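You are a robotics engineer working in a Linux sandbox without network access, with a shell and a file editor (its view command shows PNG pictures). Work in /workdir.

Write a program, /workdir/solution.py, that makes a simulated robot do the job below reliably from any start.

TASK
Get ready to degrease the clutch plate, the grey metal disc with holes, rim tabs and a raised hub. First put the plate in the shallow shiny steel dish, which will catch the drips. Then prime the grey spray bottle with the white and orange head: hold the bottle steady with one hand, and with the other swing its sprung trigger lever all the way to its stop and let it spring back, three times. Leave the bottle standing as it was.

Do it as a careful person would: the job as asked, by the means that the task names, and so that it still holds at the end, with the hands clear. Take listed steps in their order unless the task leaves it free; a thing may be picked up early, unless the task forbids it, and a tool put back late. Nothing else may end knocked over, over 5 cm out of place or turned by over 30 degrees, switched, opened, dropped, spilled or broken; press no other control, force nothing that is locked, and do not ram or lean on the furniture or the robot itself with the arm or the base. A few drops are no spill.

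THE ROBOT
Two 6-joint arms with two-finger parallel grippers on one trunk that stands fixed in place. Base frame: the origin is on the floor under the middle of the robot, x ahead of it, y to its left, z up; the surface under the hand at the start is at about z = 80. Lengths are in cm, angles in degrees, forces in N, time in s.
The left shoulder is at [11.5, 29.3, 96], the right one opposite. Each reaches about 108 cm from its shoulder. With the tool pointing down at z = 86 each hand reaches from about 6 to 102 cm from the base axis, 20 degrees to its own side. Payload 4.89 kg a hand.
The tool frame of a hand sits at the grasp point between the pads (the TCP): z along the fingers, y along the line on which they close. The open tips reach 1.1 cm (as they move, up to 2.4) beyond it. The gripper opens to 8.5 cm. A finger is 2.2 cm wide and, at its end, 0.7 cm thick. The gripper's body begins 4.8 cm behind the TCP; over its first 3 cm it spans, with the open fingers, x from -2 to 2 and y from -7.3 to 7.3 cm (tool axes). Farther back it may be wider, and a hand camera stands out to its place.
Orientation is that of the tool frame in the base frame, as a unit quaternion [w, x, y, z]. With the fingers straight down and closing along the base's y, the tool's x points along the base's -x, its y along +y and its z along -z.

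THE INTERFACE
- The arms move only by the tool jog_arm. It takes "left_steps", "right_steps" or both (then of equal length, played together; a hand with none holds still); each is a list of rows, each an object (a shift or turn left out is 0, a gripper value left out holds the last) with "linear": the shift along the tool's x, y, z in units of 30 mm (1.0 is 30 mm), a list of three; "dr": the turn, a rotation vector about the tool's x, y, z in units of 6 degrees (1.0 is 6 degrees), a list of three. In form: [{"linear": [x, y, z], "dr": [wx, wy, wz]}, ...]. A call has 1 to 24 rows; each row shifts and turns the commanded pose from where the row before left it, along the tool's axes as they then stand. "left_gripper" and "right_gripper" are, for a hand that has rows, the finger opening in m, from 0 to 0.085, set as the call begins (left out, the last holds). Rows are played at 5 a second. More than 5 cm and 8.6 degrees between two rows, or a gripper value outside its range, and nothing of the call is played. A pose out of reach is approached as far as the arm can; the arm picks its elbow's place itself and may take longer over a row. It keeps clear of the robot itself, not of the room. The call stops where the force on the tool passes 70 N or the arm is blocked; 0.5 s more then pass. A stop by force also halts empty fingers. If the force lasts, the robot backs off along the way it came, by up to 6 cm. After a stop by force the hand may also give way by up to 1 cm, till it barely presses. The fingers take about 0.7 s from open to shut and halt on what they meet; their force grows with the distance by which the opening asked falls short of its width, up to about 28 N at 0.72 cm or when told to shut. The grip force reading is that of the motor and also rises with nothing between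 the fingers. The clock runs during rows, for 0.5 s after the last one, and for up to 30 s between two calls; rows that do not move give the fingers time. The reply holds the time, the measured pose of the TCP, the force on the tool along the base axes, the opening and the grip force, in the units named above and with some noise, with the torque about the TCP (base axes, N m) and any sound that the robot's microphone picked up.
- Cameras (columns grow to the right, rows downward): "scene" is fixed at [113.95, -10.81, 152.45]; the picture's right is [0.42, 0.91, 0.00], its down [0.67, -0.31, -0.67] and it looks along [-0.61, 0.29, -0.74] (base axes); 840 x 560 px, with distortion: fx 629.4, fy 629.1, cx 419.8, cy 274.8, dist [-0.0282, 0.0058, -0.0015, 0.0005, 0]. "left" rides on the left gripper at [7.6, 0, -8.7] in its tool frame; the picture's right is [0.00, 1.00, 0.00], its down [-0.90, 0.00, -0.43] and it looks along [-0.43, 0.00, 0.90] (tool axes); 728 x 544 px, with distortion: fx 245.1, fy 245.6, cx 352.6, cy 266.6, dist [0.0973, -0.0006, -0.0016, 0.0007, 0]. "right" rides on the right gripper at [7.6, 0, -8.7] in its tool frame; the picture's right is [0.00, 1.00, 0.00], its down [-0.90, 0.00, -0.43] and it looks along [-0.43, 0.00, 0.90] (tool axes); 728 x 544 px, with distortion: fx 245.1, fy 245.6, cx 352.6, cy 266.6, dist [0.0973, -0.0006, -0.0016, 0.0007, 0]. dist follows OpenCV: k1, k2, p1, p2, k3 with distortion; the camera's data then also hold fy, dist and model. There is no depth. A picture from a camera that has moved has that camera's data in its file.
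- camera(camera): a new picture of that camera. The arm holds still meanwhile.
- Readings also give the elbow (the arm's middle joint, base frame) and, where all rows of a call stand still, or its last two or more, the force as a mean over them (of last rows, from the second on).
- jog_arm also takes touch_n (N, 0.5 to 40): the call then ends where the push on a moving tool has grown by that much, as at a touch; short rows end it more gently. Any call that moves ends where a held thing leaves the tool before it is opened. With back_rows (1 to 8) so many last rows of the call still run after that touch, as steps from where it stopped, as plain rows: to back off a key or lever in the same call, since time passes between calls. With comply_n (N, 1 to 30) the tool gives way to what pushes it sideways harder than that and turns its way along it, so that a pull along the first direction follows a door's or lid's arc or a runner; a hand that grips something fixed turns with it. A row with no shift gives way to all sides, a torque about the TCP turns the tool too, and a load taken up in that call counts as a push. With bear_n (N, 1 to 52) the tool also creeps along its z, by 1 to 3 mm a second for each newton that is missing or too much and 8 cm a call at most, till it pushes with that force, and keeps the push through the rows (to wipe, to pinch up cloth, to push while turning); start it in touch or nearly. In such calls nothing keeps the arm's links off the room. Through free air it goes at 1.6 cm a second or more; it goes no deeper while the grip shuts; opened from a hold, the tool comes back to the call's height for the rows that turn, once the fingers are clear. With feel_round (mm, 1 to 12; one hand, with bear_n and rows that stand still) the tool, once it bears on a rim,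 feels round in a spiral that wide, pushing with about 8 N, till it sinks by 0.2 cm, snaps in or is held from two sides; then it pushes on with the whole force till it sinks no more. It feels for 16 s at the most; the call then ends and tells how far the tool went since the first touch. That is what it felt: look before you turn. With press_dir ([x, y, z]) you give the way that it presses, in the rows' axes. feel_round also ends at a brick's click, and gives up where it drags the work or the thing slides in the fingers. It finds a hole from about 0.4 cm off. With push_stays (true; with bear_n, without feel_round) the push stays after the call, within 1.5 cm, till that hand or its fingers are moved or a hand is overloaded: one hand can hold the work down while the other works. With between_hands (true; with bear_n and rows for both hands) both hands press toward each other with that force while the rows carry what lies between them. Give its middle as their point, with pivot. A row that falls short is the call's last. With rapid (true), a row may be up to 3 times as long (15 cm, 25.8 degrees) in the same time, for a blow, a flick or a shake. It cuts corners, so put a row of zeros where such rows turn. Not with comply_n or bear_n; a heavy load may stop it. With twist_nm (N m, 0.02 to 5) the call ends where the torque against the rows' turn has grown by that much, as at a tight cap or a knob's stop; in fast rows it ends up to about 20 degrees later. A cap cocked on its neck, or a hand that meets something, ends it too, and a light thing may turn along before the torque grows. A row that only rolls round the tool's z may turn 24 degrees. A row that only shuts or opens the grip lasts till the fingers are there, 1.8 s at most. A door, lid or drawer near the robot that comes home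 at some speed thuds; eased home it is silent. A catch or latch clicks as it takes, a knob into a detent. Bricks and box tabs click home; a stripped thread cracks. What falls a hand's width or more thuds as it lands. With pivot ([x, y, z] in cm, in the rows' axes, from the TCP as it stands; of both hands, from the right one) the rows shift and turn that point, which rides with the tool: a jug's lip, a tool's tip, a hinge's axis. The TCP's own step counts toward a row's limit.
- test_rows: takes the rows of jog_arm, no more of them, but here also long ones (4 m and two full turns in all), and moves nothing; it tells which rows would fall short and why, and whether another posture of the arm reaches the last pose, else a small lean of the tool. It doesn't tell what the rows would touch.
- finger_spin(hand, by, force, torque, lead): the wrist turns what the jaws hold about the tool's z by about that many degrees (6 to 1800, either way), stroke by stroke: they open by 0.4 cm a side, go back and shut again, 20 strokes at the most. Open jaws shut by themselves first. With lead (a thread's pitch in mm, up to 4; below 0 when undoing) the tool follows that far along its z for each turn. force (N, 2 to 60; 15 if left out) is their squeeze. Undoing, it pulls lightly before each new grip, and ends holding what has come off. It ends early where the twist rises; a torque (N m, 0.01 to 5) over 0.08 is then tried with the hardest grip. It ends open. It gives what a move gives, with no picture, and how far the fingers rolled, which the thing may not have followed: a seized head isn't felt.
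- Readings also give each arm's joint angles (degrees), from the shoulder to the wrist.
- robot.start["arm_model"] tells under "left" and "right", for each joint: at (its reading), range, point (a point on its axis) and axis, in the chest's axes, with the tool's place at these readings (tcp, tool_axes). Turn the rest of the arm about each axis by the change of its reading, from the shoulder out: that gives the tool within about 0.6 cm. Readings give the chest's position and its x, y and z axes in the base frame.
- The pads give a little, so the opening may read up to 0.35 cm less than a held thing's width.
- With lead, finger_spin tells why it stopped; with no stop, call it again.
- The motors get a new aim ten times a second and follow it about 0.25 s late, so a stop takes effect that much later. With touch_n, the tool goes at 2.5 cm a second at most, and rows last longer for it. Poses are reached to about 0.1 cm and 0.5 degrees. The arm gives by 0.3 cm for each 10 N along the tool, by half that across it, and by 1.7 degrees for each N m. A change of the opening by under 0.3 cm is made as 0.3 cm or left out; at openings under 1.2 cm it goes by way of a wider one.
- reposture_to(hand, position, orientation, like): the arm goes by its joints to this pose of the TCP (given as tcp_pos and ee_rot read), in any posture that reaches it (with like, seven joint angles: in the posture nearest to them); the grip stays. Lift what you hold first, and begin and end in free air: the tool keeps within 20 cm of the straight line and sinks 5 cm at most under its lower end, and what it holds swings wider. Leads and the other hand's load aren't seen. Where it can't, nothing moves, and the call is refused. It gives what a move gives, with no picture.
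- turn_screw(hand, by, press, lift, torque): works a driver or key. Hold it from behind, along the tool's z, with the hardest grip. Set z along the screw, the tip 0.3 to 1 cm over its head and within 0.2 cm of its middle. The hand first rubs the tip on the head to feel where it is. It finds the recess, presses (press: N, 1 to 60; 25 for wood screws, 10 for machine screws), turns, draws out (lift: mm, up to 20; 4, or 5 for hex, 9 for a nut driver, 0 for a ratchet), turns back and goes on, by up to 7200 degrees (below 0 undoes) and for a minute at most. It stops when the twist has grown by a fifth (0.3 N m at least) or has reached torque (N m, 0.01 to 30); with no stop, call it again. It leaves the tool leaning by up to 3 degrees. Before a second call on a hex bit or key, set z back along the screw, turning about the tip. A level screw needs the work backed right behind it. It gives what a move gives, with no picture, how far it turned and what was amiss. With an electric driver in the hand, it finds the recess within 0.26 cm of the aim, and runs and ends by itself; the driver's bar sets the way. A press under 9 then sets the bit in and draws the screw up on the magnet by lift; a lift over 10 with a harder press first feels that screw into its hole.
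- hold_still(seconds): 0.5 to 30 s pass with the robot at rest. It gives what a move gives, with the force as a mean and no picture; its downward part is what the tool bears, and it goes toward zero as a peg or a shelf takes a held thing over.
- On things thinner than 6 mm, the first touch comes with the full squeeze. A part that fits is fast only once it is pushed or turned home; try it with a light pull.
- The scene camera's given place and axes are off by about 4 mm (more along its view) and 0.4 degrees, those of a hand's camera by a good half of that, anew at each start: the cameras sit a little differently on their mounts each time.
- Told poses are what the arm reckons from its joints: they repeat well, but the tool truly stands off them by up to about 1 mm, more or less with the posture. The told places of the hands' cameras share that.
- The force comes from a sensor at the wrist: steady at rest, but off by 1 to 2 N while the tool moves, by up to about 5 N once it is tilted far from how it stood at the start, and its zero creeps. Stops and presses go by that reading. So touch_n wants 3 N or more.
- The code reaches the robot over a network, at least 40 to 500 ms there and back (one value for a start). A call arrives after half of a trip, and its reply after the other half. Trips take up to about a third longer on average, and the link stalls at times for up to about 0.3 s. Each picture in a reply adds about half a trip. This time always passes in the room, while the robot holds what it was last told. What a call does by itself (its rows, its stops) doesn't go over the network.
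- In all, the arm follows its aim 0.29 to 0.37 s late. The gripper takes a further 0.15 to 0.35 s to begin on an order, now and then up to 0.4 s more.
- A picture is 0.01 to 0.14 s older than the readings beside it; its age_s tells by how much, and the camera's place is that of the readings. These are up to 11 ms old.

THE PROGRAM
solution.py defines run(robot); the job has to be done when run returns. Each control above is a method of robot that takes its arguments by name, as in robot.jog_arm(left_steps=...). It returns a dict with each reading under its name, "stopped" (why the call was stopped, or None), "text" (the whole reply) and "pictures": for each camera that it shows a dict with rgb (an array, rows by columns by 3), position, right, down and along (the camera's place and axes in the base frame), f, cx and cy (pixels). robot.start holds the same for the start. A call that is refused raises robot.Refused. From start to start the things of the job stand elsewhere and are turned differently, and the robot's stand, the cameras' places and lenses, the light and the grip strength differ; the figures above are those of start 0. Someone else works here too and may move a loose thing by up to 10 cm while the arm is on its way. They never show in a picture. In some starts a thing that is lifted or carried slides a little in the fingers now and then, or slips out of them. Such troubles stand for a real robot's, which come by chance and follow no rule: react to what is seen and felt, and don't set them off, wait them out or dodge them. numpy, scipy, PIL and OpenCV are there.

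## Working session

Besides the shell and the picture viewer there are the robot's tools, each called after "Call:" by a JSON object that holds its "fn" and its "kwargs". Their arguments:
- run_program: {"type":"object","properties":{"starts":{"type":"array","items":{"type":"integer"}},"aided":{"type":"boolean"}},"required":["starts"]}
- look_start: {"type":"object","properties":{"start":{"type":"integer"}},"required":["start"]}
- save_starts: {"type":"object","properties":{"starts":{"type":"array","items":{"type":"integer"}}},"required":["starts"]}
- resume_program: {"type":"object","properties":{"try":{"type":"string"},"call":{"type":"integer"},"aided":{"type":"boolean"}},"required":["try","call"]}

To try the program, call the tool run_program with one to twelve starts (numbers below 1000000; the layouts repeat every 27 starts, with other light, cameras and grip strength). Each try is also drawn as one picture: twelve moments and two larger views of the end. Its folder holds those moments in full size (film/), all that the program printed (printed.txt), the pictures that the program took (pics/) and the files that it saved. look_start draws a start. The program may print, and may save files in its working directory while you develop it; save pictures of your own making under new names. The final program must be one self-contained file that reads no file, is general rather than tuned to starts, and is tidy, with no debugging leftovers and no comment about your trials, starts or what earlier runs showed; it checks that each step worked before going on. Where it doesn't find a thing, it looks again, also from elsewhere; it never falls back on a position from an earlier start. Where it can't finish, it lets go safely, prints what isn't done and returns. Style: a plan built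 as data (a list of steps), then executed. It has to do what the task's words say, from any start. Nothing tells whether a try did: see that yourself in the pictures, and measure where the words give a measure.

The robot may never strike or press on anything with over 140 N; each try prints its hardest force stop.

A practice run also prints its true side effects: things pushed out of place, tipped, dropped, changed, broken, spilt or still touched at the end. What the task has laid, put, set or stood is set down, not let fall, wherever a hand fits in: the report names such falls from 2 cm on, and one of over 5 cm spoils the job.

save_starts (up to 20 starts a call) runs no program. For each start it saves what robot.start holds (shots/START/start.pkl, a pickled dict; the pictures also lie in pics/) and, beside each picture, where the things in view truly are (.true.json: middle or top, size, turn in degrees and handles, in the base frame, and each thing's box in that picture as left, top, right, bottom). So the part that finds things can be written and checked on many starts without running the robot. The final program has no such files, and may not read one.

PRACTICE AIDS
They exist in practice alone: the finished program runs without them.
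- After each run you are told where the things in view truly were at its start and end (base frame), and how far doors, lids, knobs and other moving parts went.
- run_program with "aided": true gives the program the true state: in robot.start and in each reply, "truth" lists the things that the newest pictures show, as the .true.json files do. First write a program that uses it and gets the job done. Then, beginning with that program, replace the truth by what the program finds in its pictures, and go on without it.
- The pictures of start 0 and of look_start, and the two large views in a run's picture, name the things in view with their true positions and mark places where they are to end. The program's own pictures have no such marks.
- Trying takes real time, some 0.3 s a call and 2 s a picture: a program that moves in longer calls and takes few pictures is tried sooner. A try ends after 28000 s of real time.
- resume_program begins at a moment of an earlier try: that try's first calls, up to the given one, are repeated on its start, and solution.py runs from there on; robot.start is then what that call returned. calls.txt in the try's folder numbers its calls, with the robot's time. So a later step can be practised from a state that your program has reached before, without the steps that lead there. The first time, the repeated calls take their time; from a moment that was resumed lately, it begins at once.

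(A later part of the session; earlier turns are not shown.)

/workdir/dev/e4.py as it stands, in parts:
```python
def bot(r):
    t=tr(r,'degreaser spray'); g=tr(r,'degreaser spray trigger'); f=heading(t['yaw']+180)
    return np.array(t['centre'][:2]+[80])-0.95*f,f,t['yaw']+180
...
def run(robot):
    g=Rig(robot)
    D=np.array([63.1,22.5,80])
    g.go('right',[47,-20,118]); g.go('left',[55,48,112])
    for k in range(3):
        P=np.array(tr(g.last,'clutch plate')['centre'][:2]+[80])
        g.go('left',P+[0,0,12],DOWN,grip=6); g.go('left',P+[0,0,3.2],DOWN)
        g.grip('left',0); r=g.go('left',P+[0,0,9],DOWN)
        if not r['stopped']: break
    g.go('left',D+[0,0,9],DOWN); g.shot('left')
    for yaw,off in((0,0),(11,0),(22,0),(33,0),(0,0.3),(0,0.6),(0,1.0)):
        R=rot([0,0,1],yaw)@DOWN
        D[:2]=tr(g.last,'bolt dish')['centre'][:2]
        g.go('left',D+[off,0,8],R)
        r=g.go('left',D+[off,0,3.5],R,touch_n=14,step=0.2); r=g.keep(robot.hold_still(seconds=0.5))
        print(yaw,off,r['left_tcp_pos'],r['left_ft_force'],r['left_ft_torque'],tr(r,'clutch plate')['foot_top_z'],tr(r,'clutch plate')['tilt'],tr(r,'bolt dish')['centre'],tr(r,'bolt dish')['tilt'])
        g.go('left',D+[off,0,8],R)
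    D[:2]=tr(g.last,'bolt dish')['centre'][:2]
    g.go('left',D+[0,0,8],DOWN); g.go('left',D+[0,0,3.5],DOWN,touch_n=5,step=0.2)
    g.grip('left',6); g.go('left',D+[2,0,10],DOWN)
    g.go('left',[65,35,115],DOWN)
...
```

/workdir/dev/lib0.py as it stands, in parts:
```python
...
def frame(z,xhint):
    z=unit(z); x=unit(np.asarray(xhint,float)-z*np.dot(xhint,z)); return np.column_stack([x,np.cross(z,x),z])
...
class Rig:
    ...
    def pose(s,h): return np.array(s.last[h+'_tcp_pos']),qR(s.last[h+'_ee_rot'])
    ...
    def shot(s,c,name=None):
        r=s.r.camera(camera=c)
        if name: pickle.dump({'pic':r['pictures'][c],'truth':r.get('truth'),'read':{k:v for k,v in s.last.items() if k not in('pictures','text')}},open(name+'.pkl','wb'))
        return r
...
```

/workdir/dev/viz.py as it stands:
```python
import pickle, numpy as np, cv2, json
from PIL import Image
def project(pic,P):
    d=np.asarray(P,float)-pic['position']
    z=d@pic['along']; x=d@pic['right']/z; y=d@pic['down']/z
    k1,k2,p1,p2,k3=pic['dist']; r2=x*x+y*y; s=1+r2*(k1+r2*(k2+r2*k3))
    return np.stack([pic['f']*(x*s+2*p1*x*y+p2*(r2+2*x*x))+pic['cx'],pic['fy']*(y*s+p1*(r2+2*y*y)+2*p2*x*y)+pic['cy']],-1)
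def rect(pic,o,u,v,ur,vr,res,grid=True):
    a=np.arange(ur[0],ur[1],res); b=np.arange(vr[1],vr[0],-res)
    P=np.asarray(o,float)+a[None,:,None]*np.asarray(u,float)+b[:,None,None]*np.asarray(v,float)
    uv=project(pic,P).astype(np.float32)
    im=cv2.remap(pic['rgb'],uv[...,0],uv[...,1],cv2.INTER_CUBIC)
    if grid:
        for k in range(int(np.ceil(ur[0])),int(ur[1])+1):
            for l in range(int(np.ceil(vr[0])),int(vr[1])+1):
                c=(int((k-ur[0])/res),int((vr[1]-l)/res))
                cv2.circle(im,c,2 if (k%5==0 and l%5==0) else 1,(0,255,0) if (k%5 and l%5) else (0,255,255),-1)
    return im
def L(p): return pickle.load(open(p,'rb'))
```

```bash
cd /workdir/dev; cat > p0_head.py <<'E'
"""Put the clutch plate in the steel dish, then prime the spray bottle with two hands.

Lengths are in cm, angles in degrees, forces in N, all in the robot's base frame.
"""
from collections import namedtuple
from functools import cached_property
from itertools import product

import cv2
import numpy as np
from scipy.ndimage import map_coordinates, maximum_filter
from scipy.optimize import minimize
from scipy.spatial.transform import Rotation

X, Y, Z = np.eye(3)
HANDS = ("left", "right")
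BENCH_Z = 80.0
WORK_AREA = ((15.0, 120.0), (-60.0, 60.0))


class Setback(Exception):
    """A step did not work out; it may be tried again."""


# ---------------------------------------------------------------- geometry

class Pose(namedtuple("Pose", "pos rot")):
    """A place and a rotation matrix."""

    def at(self, points):
        return self.pos + np.asarray(points, float) @ self.rot.T

    def local(self, points):
        return (np.asarray(points, float) - self.pos) @ self.rot

    def shifted(self, by):
        return Pose(self.pos + by, self.rot)

    def backed(self, by):
        return self.shifted(-by * self.rot[:, 2])


def turn(axis, degrees):
    return Rotation.from_rotvec(np.asarray(axis, float) * np.radians(degrees)).as_matrix()


def turn_between(a, b):
    """The rotation vector, in degrees and in the axes of a, that turns a into b."""
    return np.degrees(Rotation.from_matrix(a.T @ b).as_rotvec())


def heading(degrees):
    return np.array([np.cos(np.radians(degrees)), np.sin(np.radians(degrees)), 0.0])


def bearing(vector):
    return np.degrees(np.arctan2(vector[1], vector[0]))


def aimed(azimuth, dip):
    """Tool axes that point along the azimuth, dip below level, the camera on top."""
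    return turn(Z, azimuth) @ turn(Y, dip) @ np.column_stack([Z, -Y, X])


def flat_distance(a, b):
    return float(np.hypot(*(a - b)[:2]))


def circle(radius, height, count, centre=(0.0, 0.0)):
    angle = np.arange(count) * 2 * np.pi / count
    return np.column_stack([centre[0] + radius * np.cos(angle),
                            centre[1] + radius * np.sin(angle), np.full(count, height)])

E
cat > p1_vision.py <<'E'

# ---------------------------------------------------------------- pictures

class View:
    """A picture with its camera."""

    def __init__(self, picture, fixed):
        self.rgb = np.asarray(picture["rgb"], np.float32)
        self.camera = Pose(np.asarray(picture["position"], float),
                           np.column_stack([picture["right"], picture["down"], picture["along"]]))
        self.focal = np.array([picture["f"], picture.get("fy", picture["f"])], float)
        self.centre = np.array([picture["cx"], picture["cy"]], float)
        self.dist = np.asarray(picture.get("dist", np.zeros(5)), float)
        self.fixed = fixed

    def pixels(self, points):
        local = self.camera.local(points)
        depth = np.maximum(local[..., 2], 1e-3)
        x, y = np.clip(local[..., 0] / depth, -3, 3), np.clip(local[..., 1] / depth, -3, 3)
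        k1, k2, p1, p2, k3 = self.dist
        r2 = x * x + y * y
        radial = 1 + r2 * (k1 + r2 * (k2 + r2 * k3))
        bent = np.stack([x * radial + 2 * p1 * x * y + p2 * (r2 + 2 * x * x),
                         y * radial + p1 * (r2 + 2 * y * y) + 2 * p2 * x * y], -1)
        return bent * self.focal + self.centre

    def ray(self, pixel):
        ideal = cv2.undistortPoints(np.reshape((pixel - self.centre) / self.focal, (1, 1, 2)),
                                    np.eye(3), self.dist)
        way = self.camera.rot @ np.append(ideal, 1.0)
        return way / np.linalg.norm(way)

    def on_level(self, pixel, height):
        """Where the pixel's ray comes down to this height, or None."""
        way = self.ray(pixel)
        if way[2] > -0.05 or height > self.camera.pos[2]:
            return None
        return self.camera.pos + way * (height - self.camera.pos[2]) / way[2]

    def shows(self, points):
        pixel = self.pixels(points)
        return np.all((pixel > 2) & (pixel < np.array(self.rgb.shape[1::-1]) - 3), axis=-1)

    def doubt(self, point):
        """How far the camera's calibration may misplace this point."""
        distance = np.linalg.norm(point - self.camera.pos)
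        return np.hypot(0.4, 0.007 * distance) if self.fixed else np.hypot(0.2, 0.006 * distance)

    @cached_property
    def edges(self):
        return edge_field(self.rgb)

    @cached_property
    def orange(self):
        red, green, blue = np.moveaxis(cv2.GaussianBlur(self.rgb, (0, 0), 0.6), -1, 0)
        hue = (green - blue) / np.maximum(red - blue, 1)
        return (ramp((red - blue) / (red + 6), 0.5, 0.72) * ramp(red, 18, 40)
                * ramp(hue, 0.3, 0.42) * ramp(hue, 0.92, 0.8))


def ramp(value, zero, one):
    return np.clip((value - zero) / (one - zero), 0, 1).astype(np.float32)


def edge_field(rgb):
    """Per pixel a complex number: twice the edge's direction, and near 1 on a clear edge."""
    level = np.sqrt(cv2.GaussianBlur(rgb, (0, 0), 0.8) + 4)
    slope = cv2.Sobel(level, cv2.CV_32F, 1, 0) + 1j * cv2.Sobel(level, cv2.CV_32F, 0, 1)
    energy = (np.abs(slope) ** 2).sum(-1)
    grain = np.median(energy[energy > 1e-9]) if energy.max() > 1e-9 else 1.0
    return (slope ** 2).sum(-1) / (energy + 6 * grain)


# ---------------------------------------------------------------- plate and dish

class Outline:
    """The level circles that a round thing shows: (radius, height, centre, points) each."""

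    def __init__(self, circles, period, needed):
        self.points = np.vstack([circle(r, z, n, c) for r, z, c, n in circles])
        self.normals = np.vstack([circle(1.0, 0.0, n) for _, _, _, n in circles])
        self.tangents = np.cross(Z, self.normals)
        self.spins = np.arange(0, period, 6.5) if period else [0.0]
        self.needed = needed

    def score(self, view, pose, used=slice(None)):
        """How well the picture's edges follow the circles, from about 0 to 1."""
        points, tangents = self.points[used], self.tangents[used]
        pixel = view.pixels(pose.at(points))
        step = (view.pixels(pose.at(points + 0.02 * tangents)) - pixel) @ [1, 1j]
        found = map_coordinates(view.edges, pixel.T[::-1], order=1)
        return float(np.mean(-(found * np.conj(step ** 2)).real / (np.abs(step) ** 2 + 1e-12)))

    def scan(self, view, area, height, cell):
        """The likeliest few level poses in the area, for a foot at this height."""
        xs, ys = (np.arange(low - 8, high + 8, cell) for low, high in area)
        half = int(8 / cell)
        total = np.zeros((len(self.spins), len(ys), len(xs)), np.float32)
        for z in np.unique(self.points[:, 2]):
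            grid = np.stack(np.broadcast_arrays(xs[None, :], ys[:, None], height + z), -1)
            seen = view.shows(grid)
            top = cv2.remap(view.rgb, view.pixels(grid).astype(np.float32), None, cv2.INTER_LINEAR)
            field = edge_field(top * seen[..., None]) * cv2.erode(seen.astype(np.uint8), np.ones((7, 7)))
            here = self.points[:, 2] == z
            for layer, spin in zip(total, self.spins):
                rot = turn(Z, spin)
                cells = np.round((self.points[here] @ rot.T)[:, :2] / cell).astype(int) + half
                kernel = np.zeros((2 * half + 1,) * 2, complex)
                np.add.at(kernel, (cells[:, 1], cells[:, 0]), (self.normals[here] @ rot.T @ [1, 1j, 0]) ** 2)
                for part in (np.real, np.imag):
                    layer += cv2.filter2D(part(field).astype(np.float32), -1, part(kernel).astype(np.float32),
                                          borderType=cv2.BORDER_CONSTANT)
        best = total.max(0)[half:-half, half:-half]
        peaks = np.argwhere(best == maximum_filter(best, int(2 / cell)))
        peaks = sorted(peaks, key=lambda peak: -best[tuple(peak)])[:3]
        return [Pose(np.array([xs[c + half], ys[r + half], height]),
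                     turn(Z, self.spins[total[:, r + half, c + half].argmax()])) for r, c in peaks]

    def fit(self, view, guess, free=False, used=slice(None)):
        """Polish a pose: its place and spin, and if free also its height and tilt."""
        def posed(v):
            v = np.append(v, np.zeros(6 - len(v)))
            return Pose(guess.pos + v[[0, 1, 3]], turn([v[4], v[5], 0], 15) @ guess.rot @ turn(Z, 15 * v[2]))

        count = 6 if free else 3 if len(self.spins) > 1 else 2
        simplex = np.vstack([np.zeros(count), 0.15 * np.eye(count)])
        result = minimize(lambda v: -self.score(view, posed(v), used), simplex[0], method="Nelder-Mead",
                          options={"initial_simplex": simplex, "xatol": 0.005, "fatol": 1e-3})
        return -result.fun, posed(result.x)

    def find(self, view, area=WORK_AREA, height=BENCH_Z, cell=0.2):
        """The best (score, pose) in the area."""
        return max((self.fit(view, guess) for guess in self.scan(view, area, height, cell)),
                   key=lambda found: found[0])


PLATE = Outline([(5.7, 0.3, (0, 0), 72)]
                + [(0.6, 0.3, 3.75 * heading(k * 360 / 7), 16) for k in range(7)], 360 / 7, 0.4)
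DISH = Outline([(7.3, 4.15, (0, 0), 120), (6.1, 1.3, (0, 0), 80)], 0, 0.4)


# ---------------------------------------------------------------- spray bottle
# Its frame: the origin under the neck, x along the nozzle, z up the neck.

def slab(profile, half_width):
    return np.array([(x, y, z) for x, z in profile for y in (-half_width, half_width)])


def drum(radius, low, high):
    return np.vstack([circle(radius, low, 20), circle(radius, high, 20)])


COLLAR = np.array([0.0, 0.0, 17.1])
UNDER_HEAD = [drum(1.62, 16.1, 18.1), drum(1.05, 18.1, 19.2),
              slab([(3.15, 19.9), (4.1, 20.1), (4.75, 17.4), (3.9, 17.4)], 0.55),
              slab([(4.75, 17.4), (3.9, 17.4), (3.9, 15.35), (4.45, 15.35)], 0.5)]
NOZZLE = [slab([(4.45, 20.65), (5.8, 20.65), (5.8, 22.1), (4.45, 22.1)], 0.75)]
HEAD = [slab([(4.35, 22.35), (4.35, 20.35), (1.2, 19.3), (-1.6, 19.2), (-2.9, 21.8), (-2.0, 22.2)], 1.2),
        slab([(-1.6, 19.2), (-3.4, 18.2), (-3.9, 18.7), (-2.9, 21.8)], 1.2)]


def match_head(view, pose, slack, detail):
    """Slide the head's drawn shape over the picture's orange parts.

    Gives the orange area that it explains, the area that it expects, and the collar's pixel.
    """
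    collar = pose.at(COLLAR)
    anchor = view.pixels(collar)
    zoom = detail * np.linalg.norm(collar - view.camera.pos) / view.focal[0]
    zoom /= np.sqrt(1 + np.sum(((anchor - view.centre) / view.focal) ** 2))
    eye = pose.local(view.camera.pos)
    layers = sorted([(eye[2] < 19.2, UNDER_HEAD, 1), (0.5, HEAD, 2), (eye[0] > 4.35, NOZZLE, 1)],
                    key=lambda layer: layer[0])
    shapes = [((view.pixels(pose.at(part)) - anchor) * zoom, ink) for _, parts, ink in layers for part in parts]
    corners = np.vstack([shape for shape, _ in shapes])
    low = np.floor(corners.min(0)) - detail
    size = np.minimum(corners.max(0) - low + detail, 40 * detail).astype(int)
    canvas = np.zeros(size[::-1], np.uint8)
    for shape, ink in shapes:
        cv2.fillConvexPoly(canvas, cv2.convexHull(np.int32((shape - low) * 16)), ink, shift=4)
    drawn = (canvas == 1).astype(np.float32)
    around = cv2.dilate(np.minimum(canvas, 1), np.ones((detail + 1,) * 2)) - cv2.dilate(drawn, np.ones((3, 3)))
    margin = int(slack * detail)
    corner = anchor + (low - margin) / zoom
    patch = cv2.warpAffine(view.orange, np.array([[1 / zoom, 0, corner[0]], [0, 1 / zoom, corner[1]]]),
                           tuple(size + 2 * margin), flags=cv2.INTER_LINEAR | cv2.WARP_INVERSE_MAP)
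    response = cv2.matchTemplate(patch, 2 * drawn - around, cv2.TM_CCORR) - drawn.sum()
    _, best, _, place = cv2.minMaxLoc(response)
    return best / detail ** 2, drawn.sum() / detail ** 2, anchor + (np.array(place) - margin) / zoom


def fit_bottle(views, guess, turns, slack, detail):
    """Try the turns about the collar in all views, then cross the rays: (quality, pose) or None."""
    collar = guess.at(COLLAR)
    views = [view for view in views if view.shows(collar)]
    weights = np.array([view.doubt(collar) ** -2 for view in views])
    trials = []
    for degrees in turns:
        rot = turn(Z, degrees) @ guess.rot
        matches = [match_head(view, Pose(collar - rot @ COLLAR, rot), slack, detail) for view in views]
        trials.append((sum(np.sqrt(w) * max(m[0], 0) for w, m in zip(weights, matches)), rot, matches))
    _, rot, matches = max(trials, key=lambda trial: trial[0])
    normal, target, qualities = 1e-4 * np.eye(3), np.zeros(3), []
    for view, weight, (explained, expected, pixel) in zip(views, weights, matches):
        quality = explained / max(expected, 4.0)
        if quality > 0.2:
            way = view.ray(pixel)
            across = weight * quality * (np.eye(3) - np.outer(way, way))
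            normal, target = normal + across, target + across @ (view.camera.pos - collar)
            qualities.append(quality)
    if not qualities:
        return None
    collar = collar + np.append(np.linalg.solve(normal[:2, :2], target[:2]), 0)
    return sum(qualities), Pose(collar - rot @ COLLAR, rot)


def polish_bottle(views, guess):
    found = (0.0, guess)
    for turns, slack, detail in ((range(-36, 37, 6), 2.5, 6), (range(-8, 9, 2), 1.5, 10), (range(-2, 3), 1.5, 14)):
        found = found and fit_bottle(views, found[1], turns, slack, detail)
    return found


STANDING = (np.eye(3), BENCH_Z + COLLAR[2])
LYING = [(turn(X, side * 95), BENCH_Z + 1.8) for side in (1, -1)]


def find_bottle(views, attitudes):
    """Search all orange patches for the spray head: the best (quality, pose), or None."""
    guesses = []
    for view, (rot, height) in product(views, attitudes):
        _, _, stats, centres = cv2.connectedComponentsWithStats((view.orange > 0.5).astype(np.uint8))
        for pixel, area in zip(centres[1:], stats[1:, cv2.CC_STAT_AREA]):
            point = view.on_level(pixel, height)
            if point is None or not all(low < v < high for v, (low, high) in zip(point, WORK_AREA)):
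                continue
            if 0.7 < area * (np.linalg.norm(point - view.camera.pos) / view.focal[0]) ** 2 < 60:
                guesses.append(fit_bottle([view], Pose(point - rot @ COLLAR, rot), range(0, 360, 20), 5, 4))
    guesses = sorted(filter(None, guesses), key=lambda found: -found[0])[:6]
    fits = [fit_bottle(views, pose, range(0, 360, 15), 3, 4) for _, pose in guesses]
    fits = sorted(filter(None, fits), key=lambda found: -found[0])[:3]
    return max(filter(None, (polish_bottle(views, pose) for _, pose in fits)),
               key=lambda found: found[0], default=None)

E
cat > t_vis.py <<'E'
import os,json,pickle,time,sys
exec(open('p0_head.py').read()+open('p1_vision.py').read())
np.set_printoptions(precision=2,suppress=True,linewidth=170)
def wrap(a): return (a+180)%360-180
S=sorted(map(int,os.listdir('../shots')))
for s in S[int(sys.argv[1])::2]:
    d=pickle.load(open(f'../shots/{s}/start.pkl','rb'))
    T={}
    for c in ['scene','left','right']:
        for t in json.load(open(f'../shots/{s}/pics/000_{c}.true.json'))['things']: T.setdefault(t['name'],t)
    V=[View(d['pictures'][c],c=='scene') for c in('scene','left','right')]
    out=f'{s:3d} '; t0=time.time()
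    for M,n in((PLATE,'clutch plate'),(DISH,'bolt dish')):
        for v in V[:2]:
            sc,p=M.find(v); out+='%.2f/%-5.1f'%(sc,flat_distance(p.pos,np.array(T[n]['centre'])))
        out+='| '
    t1=time.time()
    b=T['degreaser spray']; B=np.array(b['centre'])-0.95*heading(b['yaw']+180)
    for vs in (V[:1],V):
        r=find_bottle(vs,[STANDING]+LYING)
        out+=' q%.2f d%.1f y%+d %s'%(r[0],flat_distance(r[1].pos,B),wrap(bearing(r[1].rot[:,0])-b['yaw']-180),'LY' if r[1].rot[2,2]<.5 else '') if r else ' none'
    print(out,'%.0f %.0f'%(t1-t0,time.time()-t1),flush=True)
E
export OMP_NUM_THREADS=1 OPENBLAS_NUM_THREADS=1; python3 t_vis.py 0 > o0.txt & python3 t_vis.py 1 > o1.txt; wait; cat o0.txt o1.txt | sort -n
```

```text
  0 0.87/1.2  0.61/0.3  | 0.68/1.6  0.67/0.2  |  q0.65 d1.4 y+2  q0.65 d1.4 y+2  2 3
  1 0.77/0.3  0.61/0.7  | 0.60/1.0  0.44/0.4  |  q0.76 d1.6 y-1  q0.76 d1.6 y-1  2 2
  2 0.68/1.5  0.21/37.4 | 0.58/1.0  0.76/0.4  |  q0.75 d2.0 y+0  q0.75 d2.0 y+0  2 2
  3 0.73/0.4  0.61/0.5  | 0.67/0.3  0.31/0.6  |  q0.72 d0.7 y-1  q0.72 d0.7 y-1  2 3
  4 0.62/1.2  0.52/1.0  | 0.60/0.8  0.61/0.9  |  q0.90 d1.4 y-1  q0.90 d1.4 y-1  2 2
  5 0.81/0.4  0.77/0.2  | 0.59/0.9  0.51/0.4  |  q0.77 d0.7 y+2  q0.77 d0.8 y+0  2 3
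  6 0.83/0.3  0.75/0.4  | 0.58/0.1  0.78/0.2  |  q0.30 d62.0 y+102  q0.30 d62.0 y+102  2 3
  7 0.77/0.2  0.30/0.2  | 0.54/0.2  0.42/0.5  |  q0.80 d1.0 y+0  q0.80 d1.0 y+0  2 1
  8 0.77/0.8  0.69/0.5  | 0.81/1.0  0.68/0.4  |  q0.77 d0.6 y-2  q0.77 d0.6 y-2  2 2
  9 0.79/0.7  0.75/0.2  | 0.54/0.3  0.61/0.2  |  q0.72 d0.8 y+0  q0.72 d0.8 y+0  2 2
 10 0.65/1.4  0.21/19.7 | 0.50/0.6  0.52/0.3  |  q0.83 d1.3 y-1  q0.83 d1.3 y-1  2 3
 11 0.76/0.5  0.76/0.4  | 0.53/0.4  0.68/0.1  |  q0.80 d0.5 y+0  q0.80 d0.5 y+0  2 2
 12 0.83/1.0  0.59/0.2  | 0.74/0.8  0.60/0.2  |  q0.79 d0.4 y-1  q0.79 d0.4 y-1  2 3
 13 0.76/1.3  0.71/0.2  | 0.62/0.9  0.73/0.3  |  q0.69 d2.2 y-3  q0.69 d2.2 y-3  2 2
 14 0.78/0.4  0.31/0.6  | 0.59/1.1  0.62/0.7  |  q0.79 d1.8 y+2  q0.79 d1.8 y+2  2 2
 15 0.81/1.1  0.58/0.7  | 0.61/1.5  0.66/0.4  |  q0.77 d1.4 y+0  q1.67 d0.1 y+0  2 3
 16 0.72/0.6  0.69/0.1  | 0.60/0.6  0.73/0.1  |  q0.67 d1.0 y-7  q0.66 d1.1 y-5  2 2
 17 0.68/0.5  0.61/0.4  | 0.58/0.4  0.56/0.2  |  q0.81 d0.7 y+6  q1.32 d0.2 y-1  2 3
 18 0.81/0.5  0.46/0.4  | 0.61/0.8  0.58/0.9  |  q0.77 d1.4 y-2  q1.04 d0.2 y-2  2 3
 19 0.84/0.8  0.71/0.3  | 0.70/0.8  0.74/0.5  |  q0.72 d11.4 y-1 LY q0.71 d11.4 y+1 LY 2 3
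 20 0.79/0.3  0.76/0.8  | 0.61/0.1  0.68/0.5  |  q0.77 d0.6 y+3  q1.02 d0.0 y+0  2 3
 21 0.72/0.4  0.43/0.3  | 0.55/0.9  0.64/0.1  |  q0.82 d0.7 y+2  q0.82 d0.7 y+2  2 2
 22 0.71/1.1  0.28/0.2  | 0.61/1.0  0.68/0.6  |  q0.73 d1.7 y-2  q0.73 d1.7 y-2  2 2
 23 0.74/0.9  0.62/0.3  | 0.64/0.4  0.39/0.5  |  q0.83 d1.0 y-1  q0.83 d1.0 y-1  2 3
 24 0.81/0.4  0.35/0.3  | 0.67/0.7  0.78/0.3  |  q0.60 d0.5 y+2  q0.78 d0.6 y-2  2 3
 25 0.83/0.6  0.63/0.2  | 0.67/0.2  0.74/0.4  |  q0.80 d0.6 y+0  q1.52 d0.2 y+0  2 3
 26 0.74/0.9  0.36/0.3  | 0.48/0.5  0.49/0.3  |  q0.74 d0.8 y+5  q0.74 d0.8 y+5  2 2
 27 0.87/0.4  0.53/0.8  | 0.61/0.6  0.64/0.8  |  q0.69 d0.1 y+1  q0.69 d0.1 y+1  2 2
 28 0.77/0.7  0.69/0.4  | 0.60/0.4  0.58/0.4  |  q0.72 d1.0 y+1  q0.72 d1.0 y+1  2 2
 29 0.73/0.7  0.19/6.9  | 0.55/0.3  0.53/0.5  |  q0.74 d1.5 y+3  q0.74 d1.5 y+3  2 2
 30 0.77/0.5  0.57/0.7  | 0.66/0.8  0.51/0.7  |  q0.84 d0.4 y+0  q0.84 d0.4 y+0  2 2
 31 0.77/0.7  0.41/0.5  | 0.65/0.5  0.79/0.4  |  q0.78 d0.9 y+0  q1.17 d0.2 y-1  2 2
 32 0.79/0.7  0.25/26.5 | 0.68/1.2  0.33/48.2 |  q0.80 d1.7 y+5  q0.80 d1.7 y+5  2 2
 33 0.76/0.9  0.77/0.5  | 0.59/1.1  0.68/1.0  |  q0.49 d0.8 y-2  q0.49 d0.9 y-2  2 3
 34 0.79/0.8  0.58/0.6  | 0.60/1.4  0.55/0.5  |  q0.78 d1.8 y+0  q0.78 d1.8 y+0  2 2
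 35 0.68/0.2  0.75/0.2  | 0.53/0.1  0.74/0.1  |  q0.76 d0.4 y-1  q0.76 d0.4 y-1  2 2
 36 0.77/0.7  0.74/0.2  | 0.60/0.6  0.58/0.5  |  q0.64 d0.6 y-8  q0.64 d0.6 y-8  2 2
 37 0.67/0.3  0.64/0.9  | 0.56/0.5  0.38/0.7  |  q0.84 d0.5 y+1  q0.84 d0.5 y+1  2 3
 38 0.80/1.2  0.72/0.5  | 0.57/1.3  0.46/0.4  |  q0.77 d0.9 y+0  q0.77 d0.9 y+0  2 2
 39 0.76/1.0  0.26/28.5 | 0.48/0.5  0.56/0.6  |  q0.82 d1.3 y+0  q0.82 d1.3 y+0  2 3
 40 0.78/1.0  0.70/0.9  | 0.53/0.6  0.61/0.5  |  q0.44 d1.2 y+3  q1.20 d0.1 y+0  2 2
 41 0.80/0.8  0.47/1.1  | 0.60/1.1  0.60/0.3  |  q0.73 d1.0 y+3  q1.04 d0.2 y-1  2 2
 42 0.71/0.6  0.35/0.4  | 0.49/0.8  0.70/0.2  |  q0.78 d1.3 y+0  q0.78 d1.3 y+0  2 1
 46 0.81/0.6  0.72/0.1  | 0.78/0.7  0.73/0.1  |  q0.21 d60.9 y+177  q0.28 d68.3 y+98  2 2
 73 0.73/0.8  0.62/0.4  | 0.65/0.5  0.69/0.2  |  q0.79 d11.6 y+2 LY q1.42 d11.0 y+1 LY 2 2
100 0.73/1.3  0.67/0.3  | 0.67/1.0  0.71/0.3  |  q0.81 d11.4 y+1 LY q0.81 d11.4 y+1 LY 2 3
127 0.82/0.7  0.66/0.3  | 0.80/0.4  0.72/0.4  |  q0.60 d10.8 y+1 LY q0.60 d10.8 y+1 LY 2 4
```

```bash
cd /workdir/dev; python3 - <<'E'
from viz import *
import os
ims=[]
for s in (13,2,20):
    d=L(f'../shots/{s}/start.pkl'); pic=d['pictures']['scene' if s!=20 else 'right']
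    im=rect(pic,[0,0,80],[0,-1,0],[1,0,0],(-50,90),(10,140),0.26,grid=False); im=(255*(im/255.)**0.6).astype(np.uint8)
    for x in range(20,140,20): cv2.putText(im,str(x),(2,int((140-x)/0.26)),0,0.4,(0,255,0))
    for y in range(-80,50,20):
        cv2.putText(im,str(y),(int((-y+50)/0.26),495),0,0.4,(0,255,0))
        for x in range(20,140,20): cv2.circle(im,(int((-y+50)/0.26),int((140-x)/0.26)),2,(0,255,0),-1)
    ims.append(im)
Image.fromarray(np.hstack(ims)).save('../pics/a.png')
for s in range(27):
    T={}
    for c in ['scene','left','right']:
        for t in json.load(open(f'../shots/{s}/pics/000_{c}.true.json'))['things']: T.setdefault(t['name'],t)
    if 'charging cable' in T:
        o=np.array(T['charging cable']['centre'][:2])-[63.4,53.8]; print(s,o.round(),(np.array(T['degreaser spray']['centre'][:2])-o).round(),T['degreaser spray']['yaw']+180,end=' | ')
    if s in(6,): print({k:(v['centre'],v.get('size')) for k,v in T.items() if k in('fan cowl','oil seal box')})
E
```

```text
0 [0. 0.] [48.  7.] 47.0 | 1 [ 5. -5.] [ 42. -15.] 91.0 | 2 [5. 5.] [ 38. -14.] 128.0 | 3 [0. 0.] [47. 14.] 149.0 | 4 [0. 5.] [47. -8.] 312.0 | 5 [0. 0.] [ 57. -21.] 349.0 | 6 [-5. -5.] [ 51. -22.] 217.0 | {'fan cowl': ([83.9, -50.0, 82.3], [15.6, 15.6, 4.6]), 'oil seal box': ([73.8, -67.4, 81.3], [9.5, 5.5, 2.6])}
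7 [0. 0.] [ 41. -12.] 150.0 | 8 [-5.  0.] [ 43. -16.] 115.0 | 9 [-5.  0.] [ 43. -23.] 127.0 | 10 [0. 5.] [54. 10.] 326.0 | 11 [-5.  0.] [35. -6.] 131.0 | 12 [0. 0.] [49. 12.] 68.0 | 13 [ 0. -5.] [ 50. -19.] 149.0 | 14 [0. 0.] [44. -9.] 343.0 | 15 [5. 0.] [ 46. -26.] 140.0 | 16 [0. 0.] [ 47. -15.] 138.0 | 17 [0. 0.] [49. -3.] 319.0 | 18 [ 0. -5.] [ 45. -12.] 347.0 | 19 [-5.  5.] [ 46. -11.] 155.0 | 20 [ 0. -5.] [ 57. -30.] 341.0 | 21 [-5.  5.] [ 51. -10.] 123.0 | 22 [0. 0.] [ 44. -20.] 136.0 | 23 [0. 5.] [53. -1.] 122.0 | 24 [0. 5.] [ 44. -28.] 129.0 | 25 [-5.  0.] [ 42. -22.] 108.0 | 26 [-5.  0.] [42.  4.] 58.0 | 
```

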